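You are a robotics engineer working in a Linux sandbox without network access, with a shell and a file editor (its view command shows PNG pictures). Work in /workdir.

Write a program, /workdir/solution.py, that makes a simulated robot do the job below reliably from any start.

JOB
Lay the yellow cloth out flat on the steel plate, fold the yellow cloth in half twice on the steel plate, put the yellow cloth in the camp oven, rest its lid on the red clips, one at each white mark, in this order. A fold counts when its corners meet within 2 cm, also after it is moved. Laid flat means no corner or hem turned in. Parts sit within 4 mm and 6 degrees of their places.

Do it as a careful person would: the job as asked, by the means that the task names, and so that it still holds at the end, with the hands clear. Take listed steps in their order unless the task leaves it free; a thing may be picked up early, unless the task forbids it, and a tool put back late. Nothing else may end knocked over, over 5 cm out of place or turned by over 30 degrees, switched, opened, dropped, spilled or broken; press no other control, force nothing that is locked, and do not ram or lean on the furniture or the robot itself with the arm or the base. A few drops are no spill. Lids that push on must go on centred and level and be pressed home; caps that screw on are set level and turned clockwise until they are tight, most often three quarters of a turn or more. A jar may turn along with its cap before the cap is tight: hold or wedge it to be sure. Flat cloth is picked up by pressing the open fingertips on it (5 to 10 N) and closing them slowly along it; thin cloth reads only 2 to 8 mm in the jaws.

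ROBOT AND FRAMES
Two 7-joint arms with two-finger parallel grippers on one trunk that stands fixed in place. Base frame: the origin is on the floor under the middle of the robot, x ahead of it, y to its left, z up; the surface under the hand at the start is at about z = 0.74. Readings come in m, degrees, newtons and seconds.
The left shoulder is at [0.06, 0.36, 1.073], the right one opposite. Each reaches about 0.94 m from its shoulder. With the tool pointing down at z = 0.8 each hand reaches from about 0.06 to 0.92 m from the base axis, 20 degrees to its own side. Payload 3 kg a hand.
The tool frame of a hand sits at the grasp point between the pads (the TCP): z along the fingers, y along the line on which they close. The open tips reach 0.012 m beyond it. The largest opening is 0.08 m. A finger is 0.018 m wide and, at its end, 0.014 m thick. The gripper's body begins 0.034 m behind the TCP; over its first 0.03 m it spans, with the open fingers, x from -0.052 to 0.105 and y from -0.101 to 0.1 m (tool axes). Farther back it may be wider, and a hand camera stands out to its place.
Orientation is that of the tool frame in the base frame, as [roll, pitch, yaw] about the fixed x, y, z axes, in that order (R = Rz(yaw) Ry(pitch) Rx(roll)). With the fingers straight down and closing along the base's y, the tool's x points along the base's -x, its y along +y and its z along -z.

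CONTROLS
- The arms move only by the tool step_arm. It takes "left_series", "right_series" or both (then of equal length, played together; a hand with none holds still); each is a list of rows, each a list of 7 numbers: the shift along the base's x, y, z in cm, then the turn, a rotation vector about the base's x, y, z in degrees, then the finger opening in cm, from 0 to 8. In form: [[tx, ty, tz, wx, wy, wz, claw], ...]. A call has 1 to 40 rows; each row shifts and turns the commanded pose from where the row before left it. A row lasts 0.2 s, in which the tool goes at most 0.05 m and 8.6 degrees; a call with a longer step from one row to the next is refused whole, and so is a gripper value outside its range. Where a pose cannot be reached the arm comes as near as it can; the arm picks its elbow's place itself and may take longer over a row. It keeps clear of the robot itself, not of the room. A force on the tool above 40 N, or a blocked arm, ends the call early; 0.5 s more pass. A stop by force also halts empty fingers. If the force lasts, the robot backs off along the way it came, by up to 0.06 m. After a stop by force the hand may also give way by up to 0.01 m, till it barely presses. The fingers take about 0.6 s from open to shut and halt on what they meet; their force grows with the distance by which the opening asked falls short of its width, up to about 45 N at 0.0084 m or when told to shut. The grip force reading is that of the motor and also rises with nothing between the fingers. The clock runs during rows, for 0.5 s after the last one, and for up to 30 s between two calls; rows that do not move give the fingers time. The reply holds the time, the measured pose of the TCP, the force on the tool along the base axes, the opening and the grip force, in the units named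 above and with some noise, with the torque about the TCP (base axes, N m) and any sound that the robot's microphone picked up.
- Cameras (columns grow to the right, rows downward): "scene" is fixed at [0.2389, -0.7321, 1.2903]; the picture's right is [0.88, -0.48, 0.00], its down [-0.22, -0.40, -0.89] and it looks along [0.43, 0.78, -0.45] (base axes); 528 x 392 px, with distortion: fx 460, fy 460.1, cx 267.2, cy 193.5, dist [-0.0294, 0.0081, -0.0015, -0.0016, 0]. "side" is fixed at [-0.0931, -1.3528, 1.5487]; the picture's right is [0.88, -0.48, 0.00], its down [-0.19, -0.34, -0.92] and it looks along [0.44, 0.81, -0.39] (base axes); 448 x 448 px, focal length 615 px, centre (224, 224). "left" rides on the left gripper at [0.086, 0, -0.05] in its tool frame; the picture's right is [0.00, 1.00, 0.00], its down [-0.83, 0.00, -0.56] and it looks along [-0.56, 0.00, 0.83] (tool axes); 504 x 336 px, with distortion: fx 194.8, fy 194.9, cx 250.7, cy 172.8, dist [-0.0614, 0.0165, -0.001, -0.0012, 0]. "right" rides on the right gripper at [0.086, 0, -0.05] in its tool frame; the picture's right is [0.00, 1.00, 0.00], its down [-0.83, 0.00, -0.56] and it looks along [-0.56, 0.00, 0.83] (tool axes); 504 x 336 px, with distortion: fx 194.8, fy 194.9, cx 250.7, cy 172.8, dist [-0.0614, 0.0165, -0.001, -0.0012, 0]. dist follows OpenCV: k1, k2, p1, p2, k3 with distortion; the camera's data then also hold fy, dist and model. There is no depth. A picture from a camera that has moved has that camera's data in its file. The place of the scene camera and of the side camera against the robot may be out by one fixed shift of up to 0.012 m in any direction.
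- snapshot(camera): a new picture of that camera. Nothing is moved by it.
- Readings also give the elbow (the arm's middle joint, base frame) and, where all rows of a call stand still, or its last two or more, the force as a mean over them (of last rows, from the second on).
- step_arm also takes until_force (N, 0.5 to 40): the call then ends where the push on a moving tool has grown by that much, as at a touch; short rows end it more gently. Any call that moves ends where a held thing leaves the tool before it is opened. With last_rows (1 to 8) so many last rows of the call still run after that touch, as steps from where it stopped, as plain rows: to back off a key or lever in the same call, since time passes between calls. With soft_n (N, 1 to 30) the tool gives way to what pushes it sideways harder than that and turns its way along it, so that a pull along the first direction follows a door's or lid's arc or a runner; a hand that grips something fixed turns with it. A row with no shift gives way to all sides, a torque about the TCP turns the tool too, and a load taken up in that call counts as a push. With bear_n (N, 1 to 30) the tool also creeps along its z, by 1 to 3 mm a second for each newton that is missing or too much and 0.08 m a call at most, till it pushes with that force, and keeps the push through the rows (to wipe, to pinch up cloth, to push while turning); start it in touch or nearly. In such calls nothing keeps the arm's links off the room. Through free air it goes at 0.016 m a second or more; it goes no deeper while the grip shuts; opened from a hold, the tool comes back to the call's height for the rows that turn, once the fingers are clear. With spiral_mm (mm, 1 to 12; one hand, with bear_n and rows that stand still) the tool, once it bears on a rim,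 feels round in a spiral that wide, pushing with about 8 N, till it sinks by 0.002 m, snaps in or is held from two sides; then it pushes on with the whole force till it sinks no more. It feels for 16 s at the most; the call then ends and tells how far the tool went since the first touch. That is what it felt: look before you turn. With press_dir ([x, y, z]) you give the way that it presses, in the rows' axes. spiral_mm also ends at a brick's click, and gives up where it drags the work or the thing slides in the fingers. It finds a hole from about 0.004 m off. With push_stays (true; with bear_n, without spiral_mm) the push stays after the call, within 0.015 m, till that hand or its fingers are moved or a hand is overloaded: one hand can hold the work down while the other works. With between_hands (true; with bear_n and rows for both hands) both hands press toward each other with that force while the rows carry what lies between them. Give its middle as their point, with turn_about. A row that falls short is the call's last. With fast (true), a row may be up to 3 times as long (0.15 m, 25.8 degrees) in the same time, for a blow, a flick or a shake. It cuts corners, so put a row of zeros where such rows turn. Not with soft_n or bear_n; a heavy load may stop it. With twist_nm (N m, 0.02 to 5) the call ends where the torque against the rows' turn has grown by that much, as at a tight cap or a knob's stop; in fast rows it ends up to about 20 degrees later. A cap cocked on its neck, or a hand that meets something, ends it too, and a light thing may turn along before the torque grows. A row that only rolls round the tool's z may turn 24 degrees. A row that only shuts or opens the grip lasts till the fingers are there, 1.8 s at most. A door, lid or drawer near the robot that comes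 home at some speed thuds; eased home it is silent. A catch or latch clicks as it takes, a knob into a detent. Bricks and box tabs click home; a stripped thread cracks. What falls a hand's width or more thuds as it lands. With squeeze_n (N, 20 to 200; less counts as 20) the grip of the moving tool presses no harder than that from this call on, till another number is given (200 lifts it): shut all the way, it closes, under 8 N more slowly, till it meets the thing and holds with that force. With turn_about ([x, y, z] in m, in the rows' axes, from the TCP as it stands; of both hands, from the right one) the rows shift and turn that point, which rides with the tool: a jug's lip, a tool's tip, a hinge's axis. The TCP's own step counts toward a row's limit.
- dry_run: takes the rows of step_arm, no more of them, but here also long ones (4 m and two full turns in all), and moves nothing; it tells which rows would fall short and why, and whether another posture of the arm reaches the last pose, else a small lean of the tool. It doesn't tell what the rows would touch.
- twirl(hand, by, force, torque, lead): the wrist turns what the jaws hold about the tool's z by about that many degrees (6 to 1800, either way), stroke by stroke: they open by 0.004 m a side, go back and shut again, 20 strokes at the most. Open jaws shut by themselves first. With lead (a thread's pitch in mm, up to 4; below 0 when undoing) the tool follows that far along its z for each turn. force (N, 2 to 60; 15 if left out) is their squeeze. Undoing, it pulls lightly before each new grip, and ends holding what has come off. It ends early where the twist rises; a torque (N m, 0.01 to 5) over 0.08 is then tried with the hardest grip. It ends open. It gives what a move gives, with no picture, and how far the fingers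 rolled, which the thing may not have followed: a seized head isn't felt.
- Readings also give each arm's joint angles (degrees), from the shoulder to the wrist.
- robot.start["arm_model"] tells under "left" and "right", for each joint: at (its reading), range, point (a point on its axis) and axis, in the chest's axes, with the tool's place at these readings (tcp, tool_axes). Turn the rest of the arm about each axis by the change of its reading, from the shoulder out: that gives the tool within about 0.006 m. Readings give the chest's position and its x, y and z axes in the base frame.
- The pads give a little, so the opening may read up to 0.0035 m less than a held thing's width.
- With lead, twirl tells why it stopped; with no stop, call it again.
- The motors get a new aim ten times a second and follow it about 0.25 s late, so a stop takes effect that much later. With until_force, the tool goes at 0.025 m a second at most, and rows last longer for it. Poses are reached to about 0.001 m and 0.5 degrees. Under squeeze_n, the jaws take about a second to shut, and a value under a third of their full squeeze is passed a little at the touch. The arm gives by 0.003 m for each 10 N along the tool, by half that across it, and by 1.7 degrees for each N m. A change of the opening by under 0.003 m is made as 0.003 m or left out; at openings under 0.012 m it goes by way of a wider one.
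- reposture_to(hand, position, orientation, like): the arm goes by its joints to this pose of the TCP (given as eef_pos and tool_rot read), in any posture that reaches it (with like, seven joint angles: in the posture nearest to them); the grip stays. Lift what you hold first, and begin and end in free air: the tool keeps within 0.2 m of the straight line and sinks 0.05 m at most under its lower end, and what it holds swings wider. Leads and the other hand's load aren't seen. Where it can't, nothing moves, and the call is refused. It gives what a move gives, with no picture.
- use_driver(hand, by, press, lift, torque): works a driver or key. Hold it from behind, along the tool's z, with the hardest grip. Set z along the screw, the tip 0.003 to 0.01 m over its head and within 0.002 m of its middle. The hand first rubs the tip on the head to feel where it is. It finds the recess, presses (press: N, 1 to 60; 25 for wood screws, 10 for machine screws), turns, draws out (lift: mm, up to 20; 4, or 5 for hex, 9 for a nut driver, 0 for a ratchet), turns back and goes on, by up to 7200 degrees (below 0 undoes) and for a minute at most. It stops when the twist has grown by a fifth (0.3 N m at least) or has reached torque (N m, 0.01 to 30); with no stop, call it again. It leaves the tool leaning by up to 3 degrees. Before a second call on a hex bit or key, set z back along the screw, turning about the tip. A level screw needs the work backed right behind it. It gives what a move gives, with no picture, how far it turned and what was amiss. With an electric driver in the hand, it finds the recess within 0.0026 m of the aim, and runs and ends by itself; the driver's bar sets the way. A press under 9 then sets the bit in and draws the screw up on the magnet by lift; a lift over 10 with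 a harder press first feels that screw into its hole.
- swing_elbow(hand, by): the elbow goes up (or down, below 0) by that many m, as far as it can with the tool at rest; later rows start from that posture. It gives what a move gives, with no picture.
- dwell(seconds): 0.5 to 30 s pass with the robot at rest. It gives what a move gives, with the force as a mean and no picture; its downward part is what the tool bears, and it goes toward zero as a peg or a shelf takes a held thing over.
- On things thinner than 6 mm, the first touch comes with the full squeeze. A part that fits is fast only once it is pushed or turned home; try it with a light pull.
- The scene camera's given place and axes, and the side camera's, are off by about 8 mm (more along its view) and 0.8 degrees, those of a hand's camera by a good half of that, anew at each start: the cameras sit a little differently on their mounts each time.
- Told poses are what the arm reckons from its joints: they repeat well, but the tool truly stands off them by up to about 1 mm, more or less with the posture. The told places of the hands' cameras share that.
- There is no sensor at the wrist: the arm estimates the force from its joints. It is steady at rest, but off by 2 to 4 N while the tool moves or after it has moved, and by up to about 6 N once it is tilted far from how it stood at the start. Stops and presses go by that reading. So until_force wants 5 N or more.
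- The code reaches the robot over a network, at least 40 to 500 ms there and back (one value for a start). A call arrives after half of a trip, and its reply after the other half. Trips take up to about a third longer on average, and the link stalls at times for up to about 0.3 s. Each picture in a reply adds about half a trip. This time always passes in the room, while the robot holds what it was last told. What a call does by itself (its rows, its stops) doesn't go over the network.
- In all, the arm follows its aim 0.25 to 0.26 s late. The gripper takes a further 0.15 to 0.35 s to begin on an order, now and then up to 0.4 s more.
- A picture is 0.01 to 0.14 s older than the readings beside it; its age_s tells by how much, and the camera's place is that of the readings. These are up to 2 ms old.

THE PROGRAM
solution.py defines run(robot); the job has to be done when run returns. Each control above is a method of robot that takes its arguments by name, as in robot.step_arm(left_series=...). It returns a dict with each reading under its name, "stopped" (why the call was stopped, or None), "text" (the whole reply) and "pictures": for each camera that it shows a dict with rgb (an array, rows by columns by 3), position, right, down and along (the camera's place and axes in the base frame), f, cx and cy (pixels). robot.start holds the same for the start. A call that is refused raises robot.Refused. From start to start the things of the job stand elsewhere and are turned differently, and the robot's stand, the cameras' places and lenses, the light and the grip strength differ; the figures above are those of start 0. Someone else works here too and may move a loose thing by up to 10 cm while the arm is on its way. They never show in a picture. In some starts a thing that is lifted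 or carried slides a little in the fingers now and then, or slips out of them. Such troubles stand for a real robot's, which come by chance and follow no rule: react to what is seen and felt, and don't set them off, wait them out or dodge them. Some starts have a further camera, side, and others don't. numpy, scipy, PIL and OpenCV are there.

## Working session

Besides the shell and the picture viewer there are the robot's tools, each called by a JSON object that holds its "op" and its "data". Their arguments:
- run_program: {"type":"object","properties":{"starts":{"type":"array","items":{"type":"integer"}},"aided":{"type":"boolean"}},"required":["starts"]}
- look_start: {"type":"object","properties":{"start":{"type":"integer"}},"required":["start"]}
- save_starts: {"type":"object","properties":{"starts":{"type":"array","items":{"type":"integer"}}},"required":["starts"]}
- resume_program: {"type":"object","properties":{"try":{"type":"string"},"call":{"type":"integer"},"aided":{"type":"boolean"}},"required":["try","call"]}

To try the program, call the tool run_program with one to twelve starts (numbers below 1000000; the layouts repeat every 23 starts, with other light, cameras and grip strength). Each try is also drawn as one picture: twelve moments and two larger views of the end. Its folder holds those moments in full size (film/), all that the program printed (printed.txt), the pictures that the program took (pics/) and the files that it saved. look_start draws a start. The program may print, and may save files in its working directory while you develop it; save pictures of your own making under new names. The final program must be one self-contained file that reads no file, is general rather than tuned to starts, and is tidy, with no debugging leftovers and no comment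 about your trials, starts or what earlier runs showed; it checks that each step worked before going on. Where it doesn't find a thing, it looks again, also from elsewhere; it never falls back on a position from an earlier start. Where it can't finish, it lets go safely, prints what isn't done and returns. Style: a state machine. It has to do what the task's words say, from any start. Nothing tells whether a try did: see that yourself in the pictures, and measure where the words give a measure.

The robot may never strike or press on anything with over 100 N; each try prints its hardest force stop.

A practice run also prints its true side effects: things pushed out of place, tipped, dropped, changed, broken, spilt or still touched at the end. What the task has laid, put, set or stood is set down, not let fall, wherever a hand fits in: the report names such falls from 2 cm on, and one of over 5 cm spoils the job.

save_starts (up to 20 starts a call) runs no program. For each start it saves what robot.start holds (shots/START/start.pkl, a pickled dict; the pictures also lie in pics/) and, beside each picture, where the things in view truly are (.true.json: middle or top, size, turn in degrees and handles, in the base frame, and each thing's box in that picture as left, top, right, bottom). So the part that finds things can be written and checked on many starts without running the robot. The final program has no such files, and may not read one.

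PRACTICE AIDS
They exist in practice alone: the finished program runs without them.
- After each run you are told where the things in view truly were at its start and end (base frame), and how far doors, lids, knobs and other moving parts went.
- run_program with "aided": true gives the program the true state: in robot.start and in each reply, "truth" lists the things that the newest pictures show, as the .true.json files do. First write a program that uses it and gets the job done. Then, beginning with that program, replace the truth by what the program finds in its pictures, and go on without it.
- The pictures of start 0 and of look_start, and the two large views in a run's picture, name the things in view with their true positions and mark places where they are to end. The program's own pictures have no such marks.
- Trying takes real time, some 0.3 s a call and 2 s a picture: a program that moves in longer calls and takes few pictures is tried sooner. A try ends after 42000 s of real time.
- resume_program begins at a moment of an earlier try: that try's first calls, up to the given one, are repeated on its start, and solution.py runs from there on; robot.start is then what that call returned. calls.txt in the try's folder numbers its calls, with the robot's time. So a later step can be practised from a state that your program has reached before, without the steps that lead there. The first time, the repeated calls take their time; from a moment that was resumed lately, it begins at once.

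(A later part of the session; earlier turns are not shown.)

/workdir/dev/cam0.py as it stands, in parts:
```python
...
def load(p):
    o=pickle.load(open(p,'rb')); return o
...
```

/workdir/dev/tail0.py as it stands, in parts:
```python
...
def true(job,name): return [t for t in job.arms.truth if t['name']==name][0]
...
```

```bash
cd /workdir/dev; cat src/30_plate.py src/40_cloth.py
```

```text
# ---------------------------------------------------------------- the plate and the cameras' mounts

def greenness(colours):
    """About 1 on the table top, about -1 on bare steel, NaN on anything coloured."""
    level = 1 + colours[..., GREEN] / 0.052
    return np.where(np.abs(colours[..., WARM]) < 0.12, level, np.nan)


@dataclass
class Plate:
    """The steel plate; its own axes u and v run away from the robot and to the left."""
    centre: np.ndarray
    yaw: float
    half: np.ndarray
    z: float
    brink: float                # u of the table's near edge

    def point(self, u, v):
        return self.centre + u * unit(self.yaw) + v * unit(self.yaw + 90)

    def local(self, xy):
        return (np.asarray(xy)[..., :2] - self.centre) @ np.array([unit(self.yaw), unit(self.yaw + 90)]).T

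    def sides(self):
        """Outward normal, distance from the middle and half length of each side."""
        return [(unit(self.yaw + 90 * k), self.half[k % 2], self.half[1 - k % 2]) for k in range(4)]


def find_plate(views):
    """The grey rectangle in the green top, from the straight colour steps in all the views."""
    middle, step, bins = np.array([0.75, 0.0]), 0.004, 400
    places, slopes = [], []
    for view in views:
        plan = Plan(view, middle, 0.55, SURFACE_Z, step)
        level = cv2.GaussianBlur(np.clip(greenness(plan.colours), -1, 1), (3, 3), 0)
        slope = np.nan_to_num(np.dstack(np.gradient(level)[::-1]))
        steep = np.linalg.norm(slope, axis=2) > 0.25
        places.append(plan.xy[steep] - middle)
        slopes.append(slope[steep])
    places, slopes = np.vstack(places), np.vstack(slopes)
    ticks = (np.arange(bins) - bins / 2 + 0.5) * step
    widths = ticks[None, :] - ticks[:, None]

    def profile(angle):
        rise = slopes @ unit(angle)
        square = np.abs(rise) > 0.95 * np.linalg.norm(slopes, axis=1)
        cells = (places @ unit(angle) / step + bins / 2).astype(int)
        return ndimage.gaussian_filter1d(np.bincount(cells[square], rise[square], bins), 1.0)

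    def span(angle):
        rise = profile(angle)
        score = np.sqrt(np.outer(np.maximum(-rise, 0), np.maximum(rise, 0))) * ((widths > 0.29) & (widths < 0.5))
        low, high = np.unravel_index(np.argmax(score), score.shape)
        return score[low, high], ticks[low], ticks[high]

    yaw = max(np.arange(-30.0, 30.1), key=lambda a: span(a)[0] + span(a + 90)[0])
    (deep, near, far), (wide, right, left) = span(yaw), span(yaw + 90)
    if min(deep, wide) < 8:
        raise Trouble('the steel plate is not in sight')
    brink = ticks[np.argmax(profile(yaw) * (ticks < near))]
    centre = middle + unit(yaw) * (near + far) / 2 + unit(yaw + 90) * (right + left) / 2
    return Plate(centre, yaw, np.array([far - near, left - right]) / 2, SURFACE_Z, brink - (near + far) / 2)


def calibrate(views, plate):
    """Fit both cameras' mounts and the plate so that all views agree on the plate's edges."""
    def unpack(x):
        mounts = {'left': x[0:6], 'right': x[6:12]}
        for hand in HANDS:
            for view in views[hand]:
                view.remount(mounts[hand])
        return mounts, Plate(x[12:14], x[14], x[15:17], x[17], plate.brink)

    def misfit(x):
        sides = unpack(x)[1].sides()
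        parts = [x[:12] / np.tile([0.005] * 3 + [0.5] * 3, 2), [(x[17] - SURFACE_Z) / 0.004]]
        for view, k, rays in traces:
            gaps = (view.drop(rays, x[17]) - x[12:14]) @ sides[k][0] - sides[k][1]
            parts.append(gaps / 0.002)
        return np.concatenate(parts)

    x = np.r_[np.zeros(12), plate.centre, plate.yaw, plate.half, plate.z]
    for reach in (0.02, 0.004):
        guess, traces = unpack(x)[1], []
        for view in views['left'] + views['right']:
            for k, (normal, distance, half) in enumerate(guess.sides()):
                along = np.linspace(-0.92, 0.92, 30)[:, None] * half * np.array([-normal[1], normal[0]])
                found, _ = find_step(view, guess.centre + normal * distance + along, normal, guess.z, reach, greenness)
                if len(found) >= 5:
                    traces.append((view, k, view.rays(view.project(at(found, guess.z)))))
        if len(traces) < 12:
            raise Trouble('too few edges of the steel plate are in sight')
        x = least_squares(misfit, x, loss='soft_l1', f_scale=0.5, x_scale='jac').x
    if np.median(np.abs(misfit(x)[13:])) > 0.5:
        raise Trouble('the views of the steel plate disagree')
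    return unpack(x)


# ---------------------------------------------------------------- the cloth

CLOTH = 0.273                   # side of the square cloth
CHECK = CLOTH / 10              # period of its gingham
GRIP_DEPTH = 0.026              # how far inside a hem the TCP is set down for a pinch
BLUR = 0.003                    # how far the outline seen lies outside the true one
CLOSEST = 0.086                 # least spacing of the two hands


@dataclass
class Hem:
    """A straight piece of hem that lies open; the cloth is on the left of the way from start to end."""
    start: np.ndarray
    end: np.ndarray
    shade: int                  # 1 where the outermost stripe is yellow, -1 where it is white
    leg_at_start: float = 0.0   # length of the hem that it meets in a corner, if any
    leg_at_end: float = 0.0

    @property
    def span(self):
        return length(self.end - self.start)

    @property
    def along(self):
        return (self.end - self.start) / self.span

    @property
    def inward(self):
        return np.array([-self.along[1], self.along[0]])


@dataclass
class Grips:
    """Two pinch points on one hem, the left one first when the hem faces the robot."""
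    points: list
    margins: np.ndarray         # from each to the end of what is seen of the hem
    corners: np.ndarray         # whether that end is a corner of the cloth
    worth: float                # their spacing, less what had to be given up in safe distance

    @property
    def yaw(self):
        return heading(self.points[0] - self.points[1]) - 90

    @property
    def spacing(self):
        return length(self.points[0] - self.points[1])

    @property
    def middle(self):
        return (self.points[0] + self.points[1]) / 2

    def overhang(self, spacing):
        """How far the middle of the whole hem lies to the left of the middle between the hands."""
        hidden = CLOTH - spacing - self.margins.sum()
        return (self.margins[0] - self.margins[1] + hidden * (int(self.corners[1]) - int(self.corners[0]))) / 2


@dataclass
class Box:
    """The rectangle that the outline follows; sides and corners count from the far one, leftward."""
    centre: np.ndarray
    yaw: float
    size: np.ndarray            # along yaw and across it
    side_gaps: np.ndarray       # how far the outline strays from each side
    corner_gaps: np.ndarray     # how far it keeps from each corner

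    def fits(self, long, short, play):
        """Whether the outline is a clean rectangle with these sides."""
        return max(np.abs(np.sort(self.size) - (short, long)).max(), self.side_gaps.max(), self.corner_gaps.max()) < play

    def corner(self, k):
        signs = np.array([(1, 1), (-1, 1), (-1, -1), (1, -1)][k])
        return self.centre + (signs * self.size / 2) @ np.array([unit(self.yaw), unit(self.yaw + 90)])


class Cloth:
    """The cloth as one view shows it: its outline and the hems along that outline."""

    def __init__(self, view, centre, reach, plate, z=None):
        self.plan = Plan(view, centre, reach, (z or plate.z) + 0.001, 0.001)
        colours = cv2.GaussianBlur(self.plan.colours, (0, 0), 0.8)
        self.warm = np.nan_to_num(colours[..., WARM])
        not_red = colours[..., GREEN] > -0.3
        yellow = cv2.morphologyEx(np.uint8((self.warm > 0.78) & not_red), cv2.MORPH_OPEN, disc(1))
        on_table = plate.local(self.plan.xy)[..., 0] > plate.brink + 0.007
        mask = np.uint8((self.warm > 0.1) & not_red & on_table) & cv2.dilate(yellow, disc(25))
        mask = cv2.morphologyEx(cv2.morphologyEx(mask, cv2.MORPH_OPEN, disc(2)), cv2.MORPH_CLOSE, disc(10))
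        labels, _ = ndimage.label(mask)
        counts = np.bincount(labels[yellow > 0], minlength=2)[1:]
        if counts.max() < 600:
            raise Trouble('the cloth is not in sight')
        self.mask = ndimage.binary_fill_holes(labels == 1 + np.argmax(counts))
        blind = np.pad(np.isnan(colours[..., WARM]), 1, constant_values=True)
        self.whole = not (cv2.dilate(np.uint8(blind), disc(3))[1:-1, 1:-1] & self.mask).any()
        self.area = self.mask.sum() * self.plan.step ** 2
        self.centre = self.plan.xy[self.mask].mean(0)
        contour = max(cv2.findContours(np.uint8(self.mask), cv2.RETR_EXTERNAL, cv2.CHAIN_APPROX_NONE)[0], key=len)
        self.outline = self.plan.points(contour[::1 if cv2.contourArea(contour, oriented=True) > 0 else -1, 0])

    def box(self):
        (x, y), size, yaw = cv2.minAreaRect(np.float32(1000 * self.outline))
        size = np.array(size[::1 if abs(wrap(yaw, 180)) <= 45 else -1]) / 1000
        centre, yaw = np.array([x, y]) / 1000, wrap(yaw, 90)
        for _ in range(3):
            offsets, slopes, gaps = [], [], []
            for k in range(4):
                out, along = ((self.outline - centre) @ unit(yaw + 90 * (k + j)) for j in (0, 1))
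                side = (out > 0) & (np.abs(along) < size[1 - k % 2] / 2 - 0.022)
                if side.sum() < 10:
                    return Box(centre, yaw, size, np.ones(4), np.ones(4))
                out, along = out[side], along[side]
                offsets.append(np.percentile(out, 65))
                gaps.append(np.abs(out - offsets[-1]).max())
                slopes.append((np.polyfit(along, out, 1)[0], np.ptp(along) ** 2 / (np.std(out) + 0.001)))
            offsets, slopes = np.array(offsets), np.array(slopes)
            centre = centre + (offsets[:2] - offsets[2:]) / 2 @ np.array([unit(yaw), unit(yaw + 90)])
            size = offsets[:2] + offsets[2:]
            yaw -= np.degrees(np.average(slopes[:, 0], weights=slopes[:, 1]))
        box = Box(centre, yaw, size - 2 * BLUR, np.array(gaps), None)
        box.corner_gaps = np.array([0 if self.covers(box.corner(k)) else np.linalg.norm(self.outline - box.corner(k), axis=1).min()
                                    for k in range(4)])
        return box

    def _straight_stretches(self):
        """Evenly spaced points along each nearly straight stretch of the outline, and the way inward from it."""
        smooth = np.float32(1000 * ndimage.gaussian_filter1d(self.outline, 2.5, axis=0, mode='wrap'))
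        bends = sorted(np.argmin(np.abs(smooth - p).sum(1)) for p in cv2.approxPolyDP(smooth, 3.5, True))
        for first, last in zip(bends, bends[1:] + [bends[0] + len(smooth)]):
            points = np.take(self.outline, np.arange(first, last + 1), axis=0, mode='wrap')
            if length(points[-1] - points[0]) > 0.02:
                middle, along = fit_line(points)
                along *= np.sign(along @ (points[-1] - points[0]))
                inward = np.array([-along[1], along[0]])
                ticks = np.arange((points[0] - middle) @ along, (points[-1] - middle) @ along, 0.001)
                bow = np.polyfit((points - middle) @ along, (points - middle) @ inward, 2 if len(ticks) > 80 else 1)
                yield middle + ticks[:, None] * along + np.polyval(bow, ticks)[:, None] * inward, inward

    def hems(self, checks=2):
        """Hems, in order round the outline: behind them so many checks run parallel, beginning with a whole stripe."""
        depths = 0.004 + np.arange(27 * checks) * CHECK / 27
        pieces = []
        for line, inward in self._straight_stretches():
            warm = self.plan.read(self.warm, line[:, None] + depths[:, None] * inward)
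            waves = (warm * np.exp(-2j * np.pi * (depths / CHECK - 0.25))).reshape(-1, checks, 27).mean(2)
            waves = ndimage.uniform_filter1d(waves, 27, axis=0, mode='reflect')
            runs = []
            for shade, blur in ((1, 0.0026), (-1, 0.0013)):
                depth = blur - np.angle(shade * waves * np.exp(2j * np.pi * blur / CHECK)) * CHECK / (2 * np.pi)
                good = ((np.abs(depth - blur) < 0.0033) & (np.abs(waves) > 0.06)).all(1)
                for run, in ndimage.find_objects(ndimage.label(good)[0]):
                    if run.stop - run.start >= 18:
                        ends = line[[run.start, run.stop - 1]] + depth[run, 0].mean() * inward
                        runs.append((run.start, Hem(ends[0], ends[1], shade)))
            pieces += [hem for _, hem in sorted(runs, key=lambda run: run[0])]
        return join_hems(pieces)

    def covers(self, point):
        return self.plan.read(self.mask, np.array([point]))[0] > 0.5

    def hem_grips(self):
        """For each hem, pleated or not, that is open far enough: where two hands can pinch one layer of it."""
        hems = self.hems()
        for k, first in enumerate(hems):
            last = None
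            for hem in hems[k:] + hems[:k]:
                if last and not (hem.shade == last.shade and length(hem.start - last.end) < 0.07
                                 and abs(wrap(heading(hem.along) - heading(first.along))) < 30):
                    break
                last = hem
                span, legs = length(last.end - first.start), np.array([first.leg_at_start, last.leg_at_end])
                corners = (legs > 0.06) & ((legs == legs.max()) | (span > CLOTH - 0.02))
                ends = ((first.start, first.along, first.inward), (last.end, -last.along, last.inward))
                wanted, least = np.array([(0.04, 0.033) if corner else
                                          (0.016, 0.012) if self.covers(end - 0.025 * along + 0.012 * inward) else
                                          (0.032, 0.025) for corner, (end, along, inward) in zip(corners, ends)]).T
                share = max(0.0, (CLOSEST + wanted.sum() - span) / (wanted - least).sum())
                if share <= 1:
                    margins = wanted + share * (least - wanted)
                    points = [end + m * along + GRIP_DEPTH * inward for m, (end, along, inward) in zip(margins, ends)]
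                    yield Grips(points, margins, corners, span - wanted.sum())


def join_hems(hems):
    """Join pieces that are in line with each other, and mark the corners where two hems meet."""
    def meeting(a, b):
        return length(b.start - a.end), wrap(heading(b.along) - heading(a.along))

    k = 0
    while len(hems) > 1 and k < len(hems):
        a, b = hems[k - 1], hems[k]
        gap, turn = meeting(a, b)
        if gap < 0.035 and abs(turn) < 16 and a.shade == b.shade and abs((b.start - a.end) @ a.inward) < 0.007:
            a.end = b.end
            del hems[k]
        else:
            k += 1
    for a, b in zip(hems, hems[1:] + hems[:1]):
        gap, turn = meeting(a, b)
        if gap < 0.045 and abs(turn - 90) < 18:
            a.end = b.start = crossing(a.start, a.along, b.start, b.along)
            a.leg_at_end, b.leg_at_start = b.span, a.span
    return [hem for hem in hems if hem.span > 0.025]
```

```bash
cd /workdir/dev; cat src/60_arms.py src/80_job.py; cat tail0.py
```

```text
# ---------------------------------------------------------------- the arms

@dataclass
class Pose:
    """Where a hand is to go; whatever is None stays as it is."""
    place: object = None
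    axes: object = None
    opening: float = None


def attitude(hand, axes):
    """The tool's tilt (a level rotation vector) and its yaw, the latter within the range of that wrist."""
    normal = np.cross(-UP, axes[:, 2])
    tilt = normal / max(length(normal), 1e-9) * np.degrees(np.arctan2(length(normal), -axes[2, 2]))
    middle = -63.0 * SIDE[hand]
    return np.r_[tilt[:2], middle + wrap(heading(-spin(tilt, -1) @ axes[:, 0]) - middle)]


class Arms:
    """The two arms: their last readings, their moves and their cameras."""

    def __init__(self, robot):
        self.robot, self.state = robot, robot.start
        self.opening = {hand: min(8.0, round(100 * self.width(hand), 1)) for hand in HANDS}
        self.mounts = {hand: np.zeros(6) for hand in HANDS}

    def tcp(self, hand):
        return np.array(self.state[hand + '_eef_pos'])

    def axes(self, hand):
        return Rotation.from_euler('xyz', self.state[hand + '_tool_rot'], degrees=True).as_matrix()

    def width(self, hand):
        return self.state[hand + '_grip_width']

    def force(self, hand):
        return np.array(self.state[hand + '_force'])

    def look(self, hand):
        picture = self.robot.snapshot(camera=hand)['pictures'][hand]
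        return View(picture, self.tcp(hand), self.axes(hand), self.width(hand), self.mounts[hand])

    def rows(self, ways, step, turn):
        """Rows for straight moves through ways, each of which gives some hands a Pose."""
        hands = [hand for hand in HANDS if any(hand in way for way in ways)]
        now = {h: np.r_[self.tcp(h), attitude(h, self.axes(h)), self.opening[h]] for h in hands}
        tracks = {h: [now[h]] for h in hands}
        for way in ways:
            goal = {h: now[h].copy() for h in hands}
            for h, pose in way.items():
                if pose.place is not None:
                    goal[h][:3] = pose.place
                if pose.axes is not None:
                    goal[h][3:6] = attitude(h, pose.axes)
                if pose.opening is not None:
                    goal[h][6] = pose.opening
            gaps = [goal[h] - now[h] for h in hands]
            count = int(max(max(length(g[:3]) / step, (length(g[3:5]) + abs(g[5])) / turn) for g in gaps)) + 1
            for h in hands:
                tracks[h] += list(np.linspace(now[h], goal[h], count + 1)[1:])
            now = goal
        series = {}
        for h in hands:
            track = np.array(tracks[h])
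            turns = (Rotation.from_rotvec(at(track[:, 3:5], 0), degrees=True)
                     * Rotation.from_rotvec(track[:, 5:6] * UP, degrees=True))
            series[h] = np.c_[100 * np.diff(track[:, :3], axis=0),
                              (turns[1:] * turns[:-1].inv()).as_rotvec(degrees=True), track[1:, 6]].tolist()
        return series

    def play(self, series, **options):
        """Run rows. Returns whether a touch ended them; any other stop is trouble."""
        for first in range(0, max(map(len, series.values())), 40):
            part = {hand: rows[first:first + 40] for hand, rows in series.items()}
            self.state = self.robot.step_arm(**{hand + '_series': rows for hand, rows in part.items()}, **options)
            self.opening.update({hand: rows[-1][6] for hand, rows in part.items()})
            stopped = self.state['stopped']
            if stopped and 'left the tool' in stopped:
                raise Slipped('a hand lost its hold')
            if stopped and 'until_force' in options:
                return True
            if stopped:
                raise Trouble('a move was stopped: ' + stopped)
            if 'out of reach' in self.state['text']:
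                raise Unreachable('a pose is out of reach')
        return False

    def move(self, *ways, step=0.045, turn=8.0, **options):
        return self.play(self.rows(ways, step, turn), **options)

    def travel(self, way):
        """Go through free air to poses; on the way each arm turns, high up, into a plain posture with its elbow out."""
        def station(hand, place):
            arm = place[:2] - SHOULDER[hand]
            return at(SHOULDER[hand] + unit(heading(arm)) * np.clip(length(arm), 0.56, 0.7), max(place[2], SURFACE_Z + 0.24))

        self.rise(way, SURFACE_Z + 0.12)
        self.move({hand: Pose(station(hand, self.tcp(hand)), None, pose.opening) for hand, pose in way.items()})
        for hand, pose in way.items():
            inward = -SIDE[hand] * heading(pose.place[:2] - SHOULDER[hand])
            roll = inward + SIDE[hand] * attitude(hand, pose.axes)[2]
            out = np.clip(100 - roll, 0, 15)
            self.state = self.robot.reposture_to(
                hand=hand, position=station(hand, pose.place).tolist(),
                orientation=Rotation.from_matrix(pose.axes).as_euler('xyz', degrees=True).tolist(),
                like=[inward - out, 20, out, 110, 0, 50, float(np.clip(roll, -200, 112))])
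        self.move(way)

    def arrive(self, *ways, within=0.002, **options):
        """Move, then take out what is left of the distance to the last way."""
        self.move(*ways, {hand: Pose() for hand in ways[-1]}, **options)
        for _ in range(3):
            gaps = {hand: pose.place - self.tcp(hand) for hand, pose in ways[-1].items()}
            if all(length(gap) < within for gap in gaps.values()):
                return
            self.move({hand: Pose(self.tcp(hand) + gap * (1 if length(gap) > 0.003 else 0.6), ways[-1][hand].axes)
                       for hand, gap in gaps.items()})

    def work(self, hands, openings, shift=(0, 0, 0), **options):
        """Rows that run through finger openings, all with the same shift of the hands."""
        rows = [[*(100 * np.asarray(shift, float)), 0, 0, 0, opening] for opening in openings]
        return self.play({hand: rows for hand in hands}, **options)

    def rise(self, hands, z):
        """Lift hands straight up to at least a height."""
        low = {hand: Pose(at(self.tcp(hand), z)) for hand in hands if self.tcp(hand)[2] < z - 0.005}
        if low:
            self.move(low)


# ---------------------------------------------------------------- the job

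SURVEY = {'left': [(0.66, 0.40, 1.00, 0, -10), (0.70, 0.12, 0.96, 0, -20), (0.72, 0.10, 0.92, -90, 0), (0.74, 0.24, 0.97, -179, -20)],
          'right': [(0.66, -0.22, 1.00, 0, -10), (0.68, 0.03, 0.96, 0, -10), (0.70, 0.05, 0.92, 90, 0), (0.66, -0.02, 0.97, 179, -25)]}
FLIP = -1


class Job:
    def __init__(self, robot):
        self.arms = Arms(robot)

    def survey(self):
        arms = self.arms
        views = {hand: [] for hand in HANDS}
        park = {hand: Pose((0.55, 0.05 + 0.3 * SIDE[hand], 1.0), None, 8) for hand in HANDS}
        arms.move(park)
        for hand in HANDS[::-1]:
            for x, y, z, yaw, lean in SURVEY[hand]:
                arms.move({hand: Pose((x, y, z), tool(yaw, lean))}, {hand: Pose()})
                views[hand].append(arms.look(hand))
            arms.move({hand: Pose(park[hand].place, tool(0))})
        arms.mounts, self.plate = calibrate(views, find_plate(views['left'] + views['right']))
        self.laundry = Laundry(arms, self.plate)
        sights = []
        for view in views['left'] + views['right']:
            try:
                sights.append(Cloth(view, (0.85, 0.1), 0.62, self.plate))
            except Trouble:
                continue
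        return max(sights, key=lambda c: (c.whole, c.area)).centre

# ---- dev
import pickle, os, traceback
LOG=open('log.txt','w')
def log(*a): print(*a,file=LOG,flush=True)
def f3(v): return '('+' '.join('%.0f'%(x*1000) for x in v)+')'
def tcloth(truth):
    c=[t for t in truth or [] if t['name']=='yellow cloth']
    return (''.join(f3(p) for p in c[0]['own_corners'])+' %s %s'%(c[0]['lies_open'],c[0]['top_z'])) if c else ''
N=[0]; TAG=['']
def _look(self,hand):
    o=self.robot.snapshot(camera=hand); N[0]+=1
    pickle.dump(dict(pictures=o['pictures'],state={k:v for k,v in self.state.items() if k!='pictures'},truth=o.get('truth',[]),mount=self.mounts[hand],tag=TAG[0],plate=vars(PL[0]) if PL else None),open('v%03d.pkl'%N[0],'wb'))
    self.truth=o.get('truth',[])
    log('look',N[0],TAG[0],hand,self.state['t'],tcloth(o.get('truth')))
    return View(o['pictures'][hand],self.tcp(hand),self.axes(hand),self.width(hand),self.mounts[hand])
Arms.look=_look
PL=[]
_li=Laundry.__init__
def _linit(self,arms,plate,*a): _li(self,arms,plate,*a); PL[:]=[plate]; log('plate',plate)
Laundry.__init__=_linit
_play=Arms.play
def _p(self,series,**o):
    try: return _play(self,series,**o)
    finally:
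        s=self.state; log(' ',s['t'],*[h[0]+f3(s[h+'_eef_pos'])+' e%.0f y%.0f w%.1f F'%(100*s[h+'_elbow'][1],attitude(h,self.axes(h))[2],1000*s[h+'_grip_width'])+f3(np.array(s[h+'_force'])/1000) for h in series],o or '',s['stopped'] or '',*[l for l in s['text'].split('\n') if 'reach' in l or 'sound' in l.lower()])
Arms.play=_p
def variant(robot):
    import re
    m=re.search(r'start(\d+)',os.getcwd()); log(os.getcwd())
    return int(m.group(1)) if m else int(abs(robot.start['right_eef_pos'][0])*1e4+abs(robot.start['left_eef_pos'][1])*1e4)
def restore(robot,path):
    job=Job(robot); import glob
    for f in sorted(glob.glob('/workdir/runs/%s/v*.pkl'%path)):
        o=pickle.load(open(f,'rb'))
        if o['plate']: job.plate=Plate(**o['plate']); job.arms.mounts[list(o['pictures'])[0]]=o['mount']
    if 'left_eef_pos' not in robot.start: job.arms.state=robot.dwell(seconds=0.5)
    job.laundry=Laundry(job.arms,job.plate); return job
def scene(robot,name):
    cv2.imwrite(name+'.png',robot.snapshot(camera='scene')['pictures']['scene']['rgb'][:,:,::-1])
def handpic(robot,h,name):
    cv2.imwrite(name+'.png',robot.snapshot(camera=h)['pictures'][h]['rgb'][:,:,::-1])
def pop():
    ls=open('/workdir/dev/queue.txt').read().split('\n'); open('/workdir/dev/queue.txt','w').write('\n'.join(ls[1:])); log('VAR',ls[0]); return eval(ls[0])
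def true(job,name): return [t for t in job.arms.truth if t['name']==name][0]
def errs(job,n):
    try: T=np.array(true(job,'yellow cloth')['own_corners'])
    except IndexError: return '?'
    D=np.sort(np.linalg.norm(T[:,None]-T[None],axis=2),1)
    return '[%s]'%' '.join('%.0f'%(1000*d) for d in (np.unique(D[:,1]) if n==1 else [D.max()]))
```

```bash
cd /workdir/dev; cat src/70_laundry.py; cat exp18.py
```

```text
# ---------------------------------------------------------------- handling the cloth

NARROW = 0.15                   # closer together than this, both hands turn their cameras outward


class Laundry:
    """What the hands do to the cloth. Places are given in the plate's axes u and v."""

    def __init__(self, arms, plate):
        self.arms, self.plate = arms, plate
        self.outward = False    # whether the right hand's camera points away from the left hand

    def spot(self, u, v, height):
        return at(self.plate.point(u, v), self.plate.z + height)

    def aside(self, hand, axes=None):
        return Pose(self.spot(-0.2, 0.03 + 0.27 * SIDE[hand], 0.25), axes)

    def pair(self, middle, spacing, yaw=0.0, pitch=0.0, roll=0.0, opening=None):
        """Both hands side by side across the heading yaw, their fingers closing along it; roll lowers the left one."""
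        swing = tipped(yaw, pitch) @ tipped(yaw - 90, roll)
        across = swing @ at(unit(yaw + 90), 0) * spacing / 2
        lean = np.interp(spacing, *(((0.13, 0.15), (20, 10)) if self.outward else ((0.15, 0.18), (15, 10))))
        right = tool(yaw + 90, lean) if self.outward else tool(yaw - 90, -lean)
        return {'left': Pose(middle + across, swing @ tool(yaw - 90, lean), opening),
                'right': Pose(middle - across, swing @ right, opening)}

    def see(self, around=None):
        """Look down on the cloth, by default on the plate."""
        around = self.plate.point(-0.02, 0.04) if around is None else around
        self.arms.rise(HANDS, self.plate.z + 0.1)
        self.arms.move({'right': self.aside('right'), 'left': Pose(at(self.arms.tcp('left'), self.plate.z + 0.14))})
        self.arms.travel({'left': Pose(at(around - [0.125, 0], self.plate.z + 0.275), tool(-179, -34), 8)})
        self.arms.move({'left': Pose()}, {'left': Pose()})
        return Cloth(self.arms.look('left'), around, 0.28, self.plate)

    def approach(self, hand, pose):
        """Bring one hand to just over a pose, with the other one out of its way."""
        other = HANDS[hand == 'left']
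        self.arms.move({other: self.aside(other)})
        self.arms.travel({hand: Pose(at(pose.place, self.plate.z + 0.14), pose.axes, pose.opening)})
        self.arms.arrive({hand: Pose(at(pose.place, self.plate.z + 0.045), pose.axes)})

    def approach_pair(self, middle, spacing, yaw, opening):
        """Bring both hands to just over a pair of points; sharp angles are taken only low down, where the arms clear each other."""
        def way(height, spacing, yaw):
            return self.pair(at(middle, self.plate.z + height), spacing, yaw, opening=opening)

        mild = max(yaw, -45)
        start = way(0.22, spacing, mild)
        for hand, pose in start.items():
            pose.place = self.spot(-0.12, 0.02 + 0.17 * SIDE[hand], 0.22)
        self.arms.travel(start)
        self.arms.move(way(0.15, spacing + 0.04, mild), way(0.13, spacing, mild), way(0.11, spacing, yaw))
        self.arms.arrive(way(0.045, spacing, yaw))

    def press(self, hands, force):
        high = {hand: Pose(at(self.arms.tcp(hand), self.plate.z + 0.018)) for hand in hands if self.arms.tcp(hand)[2] > self.plate.z + 0.02}
        if high:
            self.arms.move(high, step=0.02)
        self.arms.work(hands, [self.arms.opening[hands[0]]] * 4, bear_n=force)

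    def pinch(self, hands, drift=None, force=7):
        """Press open fingers on the cloth and close them; with drift, the finger on that side stays where it is."""
        arms, shift = self.arms, (0, 0, 0) if drift is None else at(drift * 0.0025, 0)
        self.press(hands, force)
        for _ in range(4):
            widest = 100 * max(arms.width(hand) for hand in hands)
            try:
                arms.work(hands, [*np.arange(widest - 0.5, 0.2, -0.5), 0], shift, bear_n=force)
                break
            except Slipped:
                continue
        arms.work(hands, [0] * 2, bear_n=force)
        self.check_hold(hands)

    def check_hold(self, hands):
        if any(self.arms.width(hand) < 0.0008 for hand in hands):
            raise Slipped('the cloth is not in the fingers')

    def let_go(self, hands, shift):
        self.arms.work(hands, [1, 2, 3, 4, 5, 5], shift)

    def slide(self, grip, goal, turn, yaw=-15):
        """Press the left hand's open fingers on the cloth at grip, carry that point to goal and turn it."""
        self.approach('left', Pose(grip, tool(yaw - turn / 2), 8))
        self.press(('left',), 6)
        self.arms.move({'left': Pose(at(goal, self.arms.tcp('left')[2]), tool(yaw + turn / 2))}, step=0.008, turn=4, bear_n=6)

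    def hang_by_one(self, place, inward, lane):
        """Pick the cloth up at one point and draw it onto the plate over the table's edge."""
        arms, edge = self.arms, self.plate.brink
        yaw = -63 + wrap(heading(inward) + 90 + 63, 180)
        side = np.sign(unit(yaw - 90) @ inward)
        axes = tool(self.plate.yaw - 90 * side)
        self.approach('left', Pose(place, tool(yaw), 4))
        self.pinch(('left',), inward)
        v = self.plate.local(place)[1]
        arms.move({'left': Pose(at(arms.tcp('left'), self.plate.z + 0.16))},
                  {'left': Pose(self.spot(edge + 0.05, 0.85 * v, 0.34))},
                  {'left': Pose(self.spot(edge - 0.08, (v + lane) / 2, 0.34), axes)},
                  {'left': Pose(self.spot(edge - 0.08, lane, 0.26))}, step=0.04)
        self.check_hold(('left',))
        arms.move(*[{'left': Pose(self.spot(edge + u, lane, height))} for u, height in ((-0.05, 0.16), (0.05, 0.1), (0.23, 0.05))],
                  {'left': Pose(self.spot(edge + 0.31, lane, 0.035), tipped(self.plate.yaw, 15) @ axes)}, step=0.035)
        self.let_go(('left',), (0, 0, 0.003))

    def can_take(self, grips):
        """Whether both hands get at these grips while staying over the plate."""
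        yaw = wrap(grips.yaw - self.plate.yaw)
        outward = grips.spacing < NARROW or yaw < -8
        u, v = self.plate.local(grips.points[1] + (0.12 if outward else 0.04) * unit(grips.yaw - 90))
        room = v > (-0.17 if u < -0.13 else -0.125) and self.plate.local(grips.points[1])[0] < -0.03
        on_table = min(self.plate.local(point)[0] for point in grips.points) > self.plate.brink + 0.035
        return room and on_table and -65 < yaw < (5 if outward else 25)

    def take_hem(self, grips):
        """Pinch a hem with both hands, lift it and pull it taut; returns the hands' spacing."""
        arms = self.arms
        self.outward = grips.spacing < NARROW or wrap(grips.yaw - self.plate.yaw) < -8
        self.approach_pair(grips.middle, grips.spacing, grips.yaw, 4)
        self.pinch(HANDS, unit(grips.yaw))
        middle = (arms.tcp('left') + arms.tcp('right')) / 2
        spacing = grips.spacing + 0.002
        high = self.spot(-0.14, 0.04, 0.22)
        arms.move(self.pair(at(middle, self.plate.z + 0.08), spacing, grips.yaw), self.pair(high, spacing, self.plate.yaw), step=0.03)
        widest = CLOTH - np.maximum(grips.margins, 0.035).sum()
        if widest > spacing + 0.005:
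            arms.move(self.pair(high, widest, self.plate.yaw), step=0.002, until_force=5)
            spacing = length(arms.tcp('left') - arms.tcp('right')) - 0.003
        self.check_hold(HANDS)
        return spacing

    def lane(self, overhang, spacing):
        """The v along which to carry a hem, so that the cloth lands on the plate and the right hand has room."""
        return max(0.02 - overhang, spacing / 2 - (0.005 if self.outward else 0.09))

    def draw_over_edge(self, spacing, overhang):
        """Hang the cloth beyond the table's edge and draw it onto the plate; its far hem comes to lie nearest."""
        def way(u, height, pitch=0, roll=0, yaw=0):
            return self.pair(self.spot(self.plate.brink + u, v, height), spacing, self.plate.yaw + yaw, pitch, roll)

        v, roll = self.lane(overhang, spacing), np.clip(VAR['roll'] * overhang, -15, 15)
        self.arms.move(way(0.05, 0.28, 0, roll), way(-0.05, 0.29, 0, roll), way(-0.06, 0.18, 0, roll), step=0.04)
        self.check_hold(HANDS)
        self.arms.move(way(0.01, 0.13, 0, roll), way(0.14, 0.08, 5, roll / 2), way(0.21, 0.05, 15, 0, -4),
                       way(0.25, 0.034, 25, 0, -8), step=0.03)
        self.let_go(HANDS, (0, 0, 0.002))

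    def lay_out(self, spacing, overhang):
        """Lift the cloth by its hem over the far side of the plate and lay it down toward the robot."""
        def way(u, height, pitch=0):
            return self.pair(self.spot(u, v, height), spacing, self.plate.yaw, pitch)

        arms, v = self.arms, self.lane(overhang, spacing)
        arms.move(way(-0.04, 0.25, 15), way(0.04, 0.275, 35), way(0.085, 0.27, 45), step=0.04)
        arms.move(way(0.1, 0.26, 50), step=0.007)
        arms.work(HANDS, [0] * 3)
        self.check_hold(HANDS)
        arms.move(way(0.095, 0.245, 50), way(0.035, 0.21, 35), step=0.02)
        arms.move(way(-0.045, 0.13, 15), way(-0.115, 0.06), way(-0.142, 0.04), way(-0.145, 0.019), step=0.03)
        arms.work(HANDS, [0] * 2, bear_n=3)
        arms.work(HANDS, np.arange(0.7, 4.8, 0.5), at(-0.0027 * unit(self.plate.yaw), 0), bear_n=3)

    def take_ridge(self, middle, spacing, across, layers):
        """Pinch two points of the line that halves the cloth; returns how far below that line the fingertips hold it.

        A pinch takes only the top layer, except at a crease. So where there are two layers, the right hand
        just starts a buckle; the left one lifts the crease, and the right one takes the rising ridge by its faces.
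        """
        arms = self.arms
        self.outward = spacing < NARROW
        self.approach_pair(middle, spacing, across, VAR['op'] if layers > 1 else 3.5)
        if layers == 1:
            self.pinch(HANDS)
            return 0.017
        self.press(HANDS, 7)
        low = arms.tcp('right') + 0.006 * UP
        if VAR['seed']: arms.work(HANDS, np.arange(VAR['op'] - 0.4, VAR['op'] - VAR['seed'] - 0.01, -0.4), bear_n=7)
        arms.work(HANDS, [arms.opening['left']] * 2, bear_n=7)
        arms.move({'right': Pose(low)})
        self.pinch(('left',))
        PIC(self, 1)
        back = -at(unit(across + 90), 0)
        top = arms.tcp('left') + VAR['lift'] * UP + VAR['sag'] * back
        station = at(top + VAR['dr'] * back, self.plate.z + 0.014 + VAR['h'])
        arms.move({'right': Pose(at(low, station[2]), opening=8)})
        arms.move({'left': Pose(top)}, step=0.008)
        arms.arrive({'right': Pose(station)})
        PIC(self)
        arms.work(('right',), [7, 6, 5, 4, 3, 2, 1, 0, 0])
        PIC(self)
        VAR['w'] = [round(1000 * arms.width(h), 1) for h in HANDS]
        VAR['sp'] = length(top - station) - 0.003
        return VAR['op'] / 200

    def fold(self, middle, across, spacing, layers, goal, yaw):
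        """Lift the cloth by the line that halves it, so that its halves hang side by side.

        Then draw them onto the plate over the table's edge, toward the heading yaw, till they lie round goal.
        """
        def way(ahead, height, pitch=0):
            return self.pair(at(goal + ahead * unit(yaw), self.plate.z + height), spacing, yaw, pitch)

        arms = self.arms
        loop = self.take_ridge(middle, spacing, across, layers)
        if layers > 1: spacing = VAR['sp']
        arms.move(self.pair(at(middle, self.plate.z + 0.11), spacing, across),
                  self.pair(at(middle, self.plate.z + 0.145), spacing, max(across, -65)), step=0.02)
        edge = (self.plate.brink - self.plate.local(goal)[0]) / np.cos(np.radians(yaw - self.plate.yaw))
        arms.move(way(0, 0.17), way(edge - 0.055, 0.165), way(edge - 0.055, 0.06), step=0.025)
        self.check_hold(HANDS)
        crease = CLOTH / 4 - loop
        PIC(self, 1)
        arms.move(way(edge + 0.03, 0.05), way(crease - 0.022, 0.04, 5), way(crease, 0.026, 5), step=0.02)
        PIC(self, 1)
        arms.work(HANDS, [1, 2, 3, 3])
        PIC(self, 1)
        arms.move(way(CLOTH / 4 + 0.027, 0.028, 15), step=0.012)


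def PIC(*a): pass
VAR = dict(roll=200, op=3.5, lift=0.02)
def one(L,hems,d,lane):
    h=max(hems,key=lambda h:h.span+0.2*(h.leg_at_start+h.leg_at_end>0)+max(h.leg_at_start,h.leg_at_end)*0.5)
    p=h.start+d*h.along if h.leg_at_start else h.end-d*h.along if h.leg_at_end else (h.start+h.end)/2
    L.hang_by_one(p+GRIP_DEPTH*h.inward,h.inward,lane)
def best(L,c):
    def score(g):
        yaw=abs(wrap(g.yaw-L.plate.yaw+20))
        return g.worth+0.06*L.can_take(g)-0.0002*yaw-0.002*max(0,yaw-125)
    return max(c.hem_grips(),key=score,default=None)
def flatten(job,out,rounds=9):
    L=job.laundry; pl=job.plate; last=''; home=pl.point(-0.012,0.03)
    for n in range(rounds):
        try:
            TAG[0]='flat%d'%n; c=L.see(); g=best(L,c); b=c.box(); out.append('%.2f/%.0f'%(c.area/CLOTH**2,1000*g.worth if g else 0)); log(g,b)
            flat=b.fits(CLOTH,CLOTH,0.0125); turn=wrap(pl.yaw-b.yaw,90)
            if flat and length(b.centre-home)<0.02 and abs(turn)<5: return b
            if n==rounds-1: break
            if n==0 and VAR['unroll'] and g is not None and g.worth<0.16:
                tail=c.outline[np.argmin(c.outline[:,0])]; grip=tail+0.11*unit(heading(c.centre-tail))
                L.slide(grip,pl.point(pl.local(grip)[0]-0.01,-0.02),0,0); out.append('unroll'); continue
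            if flat or (last=='lay' and c.area>0.85*CLOTH**2):
                goal=home if flat else pl.point(max(-0.012,pl.local(b.centre)[0]+0.045),0.03)
                lead=0.025*(goal-b.centre)/length(goal-b.centre)
                L.slide(b.centre+lead,goal+spin(UP,turn)[:2,:2]@lead,turn); last='smooth'; out.append(last); continue
            if g is not None and not L.can_take(g):
                yaw=wrap(g.yaw-pl.yaw); turn=(np.clip(yaw,-45,-5) if g.spacing<NARROW else -45 if yaw<-60 else np.clip(yaw,0,8))-yaw
                goal=pl.point(-0.125,0.0 if g.spacing>NARROW and yaw>-8 else 0.06)+spin(UP,turn)[:2,:2]@(c.centre-g.middle)
                u,v=pl.local(goal)
                L.slide(c.centre,pl.point(u,np.clip(v,0,0.06)),turn); out.append('s%.0f'%turn); continue
            if g is None:
                one(L,c.hems(1),0.04,0.065); last='one'; out.append('one'); continue
            sp=L.take_hem(g); 
            if sp>0.155 or (last=='draw' and sp>0.125): L.lay_out(sp,g.overhang(sp)); last='lay'
            else: L.draw_over_edge(sp,g.overhang(sp)); last='draw'
            out.append(last+'%.0f'%(sp*1000))
        except Trouble:
            log(traceback.format_exc()); out.append('TR')
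            try: job.arms.work(HANDS,[2,4,5,5])
            except Trouble: pass
def true(job,name): return [t for t in job.arms.truth if t['name']==name][0]
def errs(job,n):
    try: T=np.array(true(job,'yellow cloth')['own_corners'])
    except IndexError: return '?'
    D=np.sort(np.linalg.norm(T[:,None]-T[None],axis=2),1)
    return '[%s]'%' '.join('%.0f'%(1000*d) for d in (np.unique(D[:,1]) if n==1 else [D.max()]))
def folds(job,b,out):
    L=job.laundry; pl=job.plate; arms=job.arms
    L.fold(b,b.yaw,0.2,pl.point(-0.09,0.03),pl.yaw+8)
    TAG[0]='fold1'; b=L.see().box(); log(b); out.append('F1'+errs(job,1))
    L.fold(b,b.yaw-90,CLOSEST,pl.point(-0.1,0.055),pl.yaw-3)
    TAG[0]='fold2'; b=L.see().box(); log(b); out.append('F2'+errs(job,2))
    return b
def carry(job,b,oven,out):
    L=job.laundry; pl=job.plate; arms=job.arms
    n=unit(b.yaw); edge=b.centre+n*b.size[0]/2
    L.approach('right',Pose(edge-0.014*n,tool(b.yaw,22),4)); L.pinch(('right',)); out.append('w%.1f'%(arms.width('right')*1000))
    az=heading(oven-[0.06,-0.36])
    def way(a,z,pitch): return {'right':Pose(at(oven+a*unit(az),z),tool(az,pitch))}
    arms.move({'right':Pose(at(arms.tcp('right')-[0.04,0,0],0.9))},step=0.02)
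    arms.move({'right':Pose(at(pl.point(-0.08,-0.05),0.99),tool(0,10))},way(0,0.99,20),way(0.07,0.93,30),step=0.03)
    arms.work(('right',),[0]*3); scene(arms.robot,'hang')
    arms.move(way(0.07,0.895,30),way(0.03,0.86,25),way(-0.035,0.82,10),way(-0.07,0.806,0),step=0.015)
    arms.work(('right',),[1,2,3,4,4])
    arms.rise(('right',),0.95)
    arms.move({'right':Pose(at(oven-[0.11,0],0.99),tool(179,-30),8)},{'right':Pose()})
    TAG[0]='oven'; arms.look('right'); out.append('OV'+errs(job,2))
def run(robot):
    k=variant(robot); job=Job(robot); arms=job.arms
    VAR.update(roll=200,unroll=k%2)
    oven=np.array([t for t in robot.start['truth'] if t['name']=='camp oven'][0]['centre'][:2])
    where=job.survey(); L=job.laundry; pl=job.plate
    TAG[0]='heap'; c=L.see(where); out=[]
    try:
        one(L,c.hems(1),0.04,0.13 if VAR['unroll'] else 0.065)
        b=flatten(job,out)
        if b: carry(job,folds(job,b,out),oven,out)
    except Exception: log(traceback.format_exc()); out.append('ERR')
    print(*out)
```

View /workdir/start0/pics/000_scene.png

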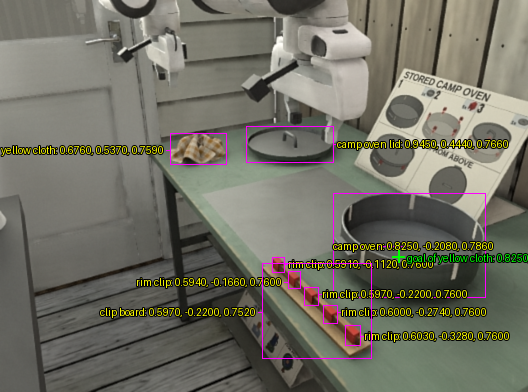

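```bash
cd /workdir; cat start0/pics/000_scene.true.json 2>/dev/null | head -c 100; ls start0/pics shots | head -40; python3 -c "
import json
d=json.load(open('shots/0/pics/000_scene.true.json'))
for t in (d if isinstance(d,list) else d['things']): print(t)
" | cut -c1-900; cat dev/lib.py dev/top.py dev/mont.py
```

```text
shots:
0
1
10
11
12
13
14
15
16
17
18
19
2
20
21
22
23
24
25
3
4
46
47
5
6
7
8
9

start0/pics:
000_left.json
000_left.png
000_right.json
000_right.png
000_scene.json
000_scene.png
000_side.json
000_side.png
{'name': 'yellow cloth', 'centre': [0.676, 0.537, 0.759], 'corners': [[0.727, 0.469, 0.748], [0.74, 0.556, 0.769], [0.602, 0.611, 0.741], [0.601, 0.477, 0.753]], 'top_z': 0.793, 'own_corners': [[0.672, 0.545, 0.741], [0.682, 0.451, 0.746], [0.697, 0.455, 0.763], [0.602, 0.611, 0.741]], 'lies_open': 0.29, 'box': [170, 133, 226, 164]}
{'name': 'steel plate', 'top': [0.765, 0.085, 0.74], 'size': [0.37, 0.37], 'yaw': -90.0}
{'name': 'oven', 'top': [0.825, -0.208, 0.766], 'size': [0.189, 0.189], 'yaw': -99.0}
{'name': 'camp oven', 'centre': [0.825, -0.208, 0.786], 'size': [0.26, 0.292, 0.092], 'yaw': -99.0, 'tilt': 0, 'foot_top_z': [0.74, 0.832], 'box': [333, 193, 485, 297]}
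{'name': 'rim clip', 'centre': [0.591, -0.112, 0.76], 'size': [0.02, 0.013, 0.02], 'yaw': -87.0, 'tilt': 0, 'foot_top_z': [0.75, 0.77], 'box': [272, 257, 284, 272]}
{'name': 'rim clip', 'centre': [0.594, -0.166, 0.76], 'size': [0.02, 0.013, 0.02], 'yaw': -87.0, 'tilt': 0, 'foot_top_z': [0.75, 0.77], 'box': [288, 271, 300, 288]}
{'name': 'rim clip', 'centre': [0.597, -0.22, 0.76], 'size': [0.02, 0.013, 0.02], 'yaw': -87.0, 'tilt': 0, 'foot_top_z': [0.75, 0.77], 'box': [304, 287, 318, 305]}
{'name': 'rim clip', 'centre': [0.6, -0.274, 0.76], 'size': [0.02, 0.013, 0.02], 'yaw': -87.0, 'tilt': 0, 'foot_top_z': [0.75, 0.77], 'box': [323, 305, 337, 323]}
{'name': 'rim clip', 'centre': [0.603, -0.328, 0.76], 'size': [0.02, 0.013, 0.02], 'yaw': -87.0, 'tilt': 0, 'foot_top_z': [0.75, 0.77], 'box': [345, 325, 360, 345]}
{'name': 'camp oven lid', 'centre': [0.945, 0.444, 0.766], 'size': [0.272, 0.272, 0.052], 'yaw': -88.0, 'tilt': 0, 'foot_top_z': [0.74, 0.792], 'handles': [[0.945, 0.444, 0.784]], 'box': [246, 126, 333, 162]}
{'name': 'clip board', 'centre': [0.597, -0.22, 0.752], 'size': [0.26, 0.044, 0.025], 'yaw': -87.0, 'tilt': 0, 'foot_top_z': [0.74, 0.765], 'box': [262, 263, 371, 358]}
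import glob, pickle, json, sys
exec(''.join(open(f).read() for f in sorted(glob.glob('/workdir/dev/src/*.py'))))
def oldview(path, mount=np.zeros(6)):
    o=pickle.load(open(path,'rb')); h,c=list(o['pictures'].items())[0]; s=o['state']
    v=View(c,np.array(s[h+'_eef_pos']),Rotation.from_euler('xyz',s[h+'_tool_rot'],degrees=True).as_matrix(),s[h+'_grip_width'],mount)
    v.rgb=c['rgb']; v.truth=o.get('truth',[]); v.hand=h; v.tcp=np.array(s[h+'_eef_pos']); v.R=Rotation.from_euler('xyz',s[h+'_tool_rot'],degrees=True).as_matrix(); return v
def rgbplan(v,plan):
    px=v.project(at(plan.xy,plan.z)).astype('f4'); return cv2.remap(v.rgb[:,:,::-1],px,None,cv2.INTER_CUBIC)
def tile(ims,cols,path='/tmp/c.png'):
    h=max(i.shape[0] for i in ims); w=max(i.shape[1] for i in ims); out=[]
    for i in ims:
        o=np.zeros((h,w,3),np.uint8); o[:i.shape[0],:i.shape[1]]=i; out.append(o)
    while len(out)%cols: out.append(out[0]*0)
    cv2.imwrite(path,np.vstack([np.hstack(out[i:i+cols]) for i in range(0,len(out),cols)]))

def draw_cloth(v,c,label=''):
    im=rgbplan(v,c.plan).copy(); P=lambda p:tuple(np.round((np.asarray(p)[:2]-c.plan.origin)/c.plan.step).astype(int).tolist())
    for p in c.outline[::2]: im[P(p)[1],P(p)[0]]=(255,255,0)
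    H=c.hems(1 if 'heap' in label else 2)
    for h in H:
        cv2.line(im,P(h.start),P(h.end),(0,0,255) if h.shade>0 else (255,0,255),2)
        if h.leg_at_start: cv2.circle(im,P(h.start),5,(0,255,0),2)
    for t in getattr(v,'truth',[]):
        if t['name']=='yellow cloth':
            for p in t['own_corners']: cv2.circle(im,P(p),3,(255,0,0),-1)
    im=np.ascontiguousarray(im.transpose(1,0,2)[::-1,::-1])
    cv2.putText(im,'%s %.2f %s'%(label,c.area/CLOTH**2,'' if c.whole else 'cut'),(4,14),0,0.5,(0,255,255))
    cv2.putText(im,' '.join('%.0f'%(h.span*1000) for h in H),(4,32),0,0.5,(0,255,255))
    return im

def newview(path):
    o=pickle.load(open(path,'rb')); v=oldview(path,o['mount']); v.tag=o['tag']; v.plate=Plate(**o['plate']) if o['plate'] else None; return v
_dc=draw_cloth
def draw_cloth(v,c,label=''):
    im=_dc(v,c,label); n=im.shape[0]-1
    g=max(c.hem_grips(),key=lambda g:g.worth-0.0004*abs(wrap(g.yaw)),default=None)
    if g and 'heap' not in label:
        for p,o in zip(g.points,g.corners):
            q=(p-c.plan.origin)/c.plan.step; cv2.drawMarker(im,(int(n-q[1]),int(n-q[0])),(0,160,0) if o else (0,0,0),cv2.MARKER_TILTED_CROSS,12,3)
    return im
import sys; sys.path.insert(0,'/workdir/dev')
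from cam0 import *
ims=[]
for f in sys.argv[1:]:
    o=load(f); c=list(o['pictures'].values())[0]
    im=ortho(c,0.52,0.98,-0.12,0.38,0.742,0.001)[:,:,::-1].copy()
    for x in np.arange(0.55,0.98,0.05): cv2.putText(im,'%.2f'%x,(0,int((0.98-x)*1000)),0,0.35,(255,255,255)); cv2.line(im,(0,int((0.98-x)*1000)),(40,int((0.98-x)*1000)),(255,255,255))
    for y in np.arange(-0.1,0.38,0.05): cv2.putText(im,'%.2f'%y,(int((0.38-y)*1000),455),0,0.35,(255,255,255)); cv2.line(im,(int((0.38-y)*1000),440),(int((0.38-y)*1000),460),(255,255,255))
    for t in o.get('truth',[]):
        if t['name']=='yellow cloth':
            for i,p in enumerate(t['own_corners']): q=(int((0.38-p[1])*1000),int((0.98-p[0])*1000)); cv2.circle(im,q,3,(255,0,0),-1); cv2.putText(im,str(i),q,0,0.5,(255,0,0))
            cv2.putText(im,str(t['lies_open']),(200,14),0,0.5,(0,255,255))
    cv2.putText(im,f.split('/')[-1][:-4],(50,14),0,0.5,(0,255,255))
    ims.append(im)
n=min(4,len(ims))
while len(ims)%n: ims.append(ims[0]*0)
cv2.imwrite('/tmp/c.png',np.vstack([np.hstack(ims[i:i+n]) for i in range(0,len(ims),n)]))
import sys,cv2,numpy as np,glob
# mont.py cols scale files...
cols=int(sys.argv[1]); w=int(sys.argv[2]); fs=sys.argv[3:]
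ims=[]
for f in fs:
    im=cv2.imread(f); h=int(w*0.72); s=min(w/im.shape[1],h/im.shape[0]); im=cv2.resize(im,None,fx=s,fy=s,interpolation=cv2.INTER_AREA if s<1 else cv2.INTER_CUBIC)
    o=np.zeros((h,w,3),np.uint8); o[:im.shape[0],:im.shape[1]]=im[:h,:w]; cv2.putText(o,f.split('/')[-1][:-4],(3,14),0,0.5,(0,255,255),1); ims.append(o)
while len(ims)%cols: ims.append(np.zeros_like(ims[0]))
cv2.imwrite('/tmp/c.png',np.vstack([np.hstack(ims[i:i+cols]) for i in range(0,len(ims),cols)]))
```

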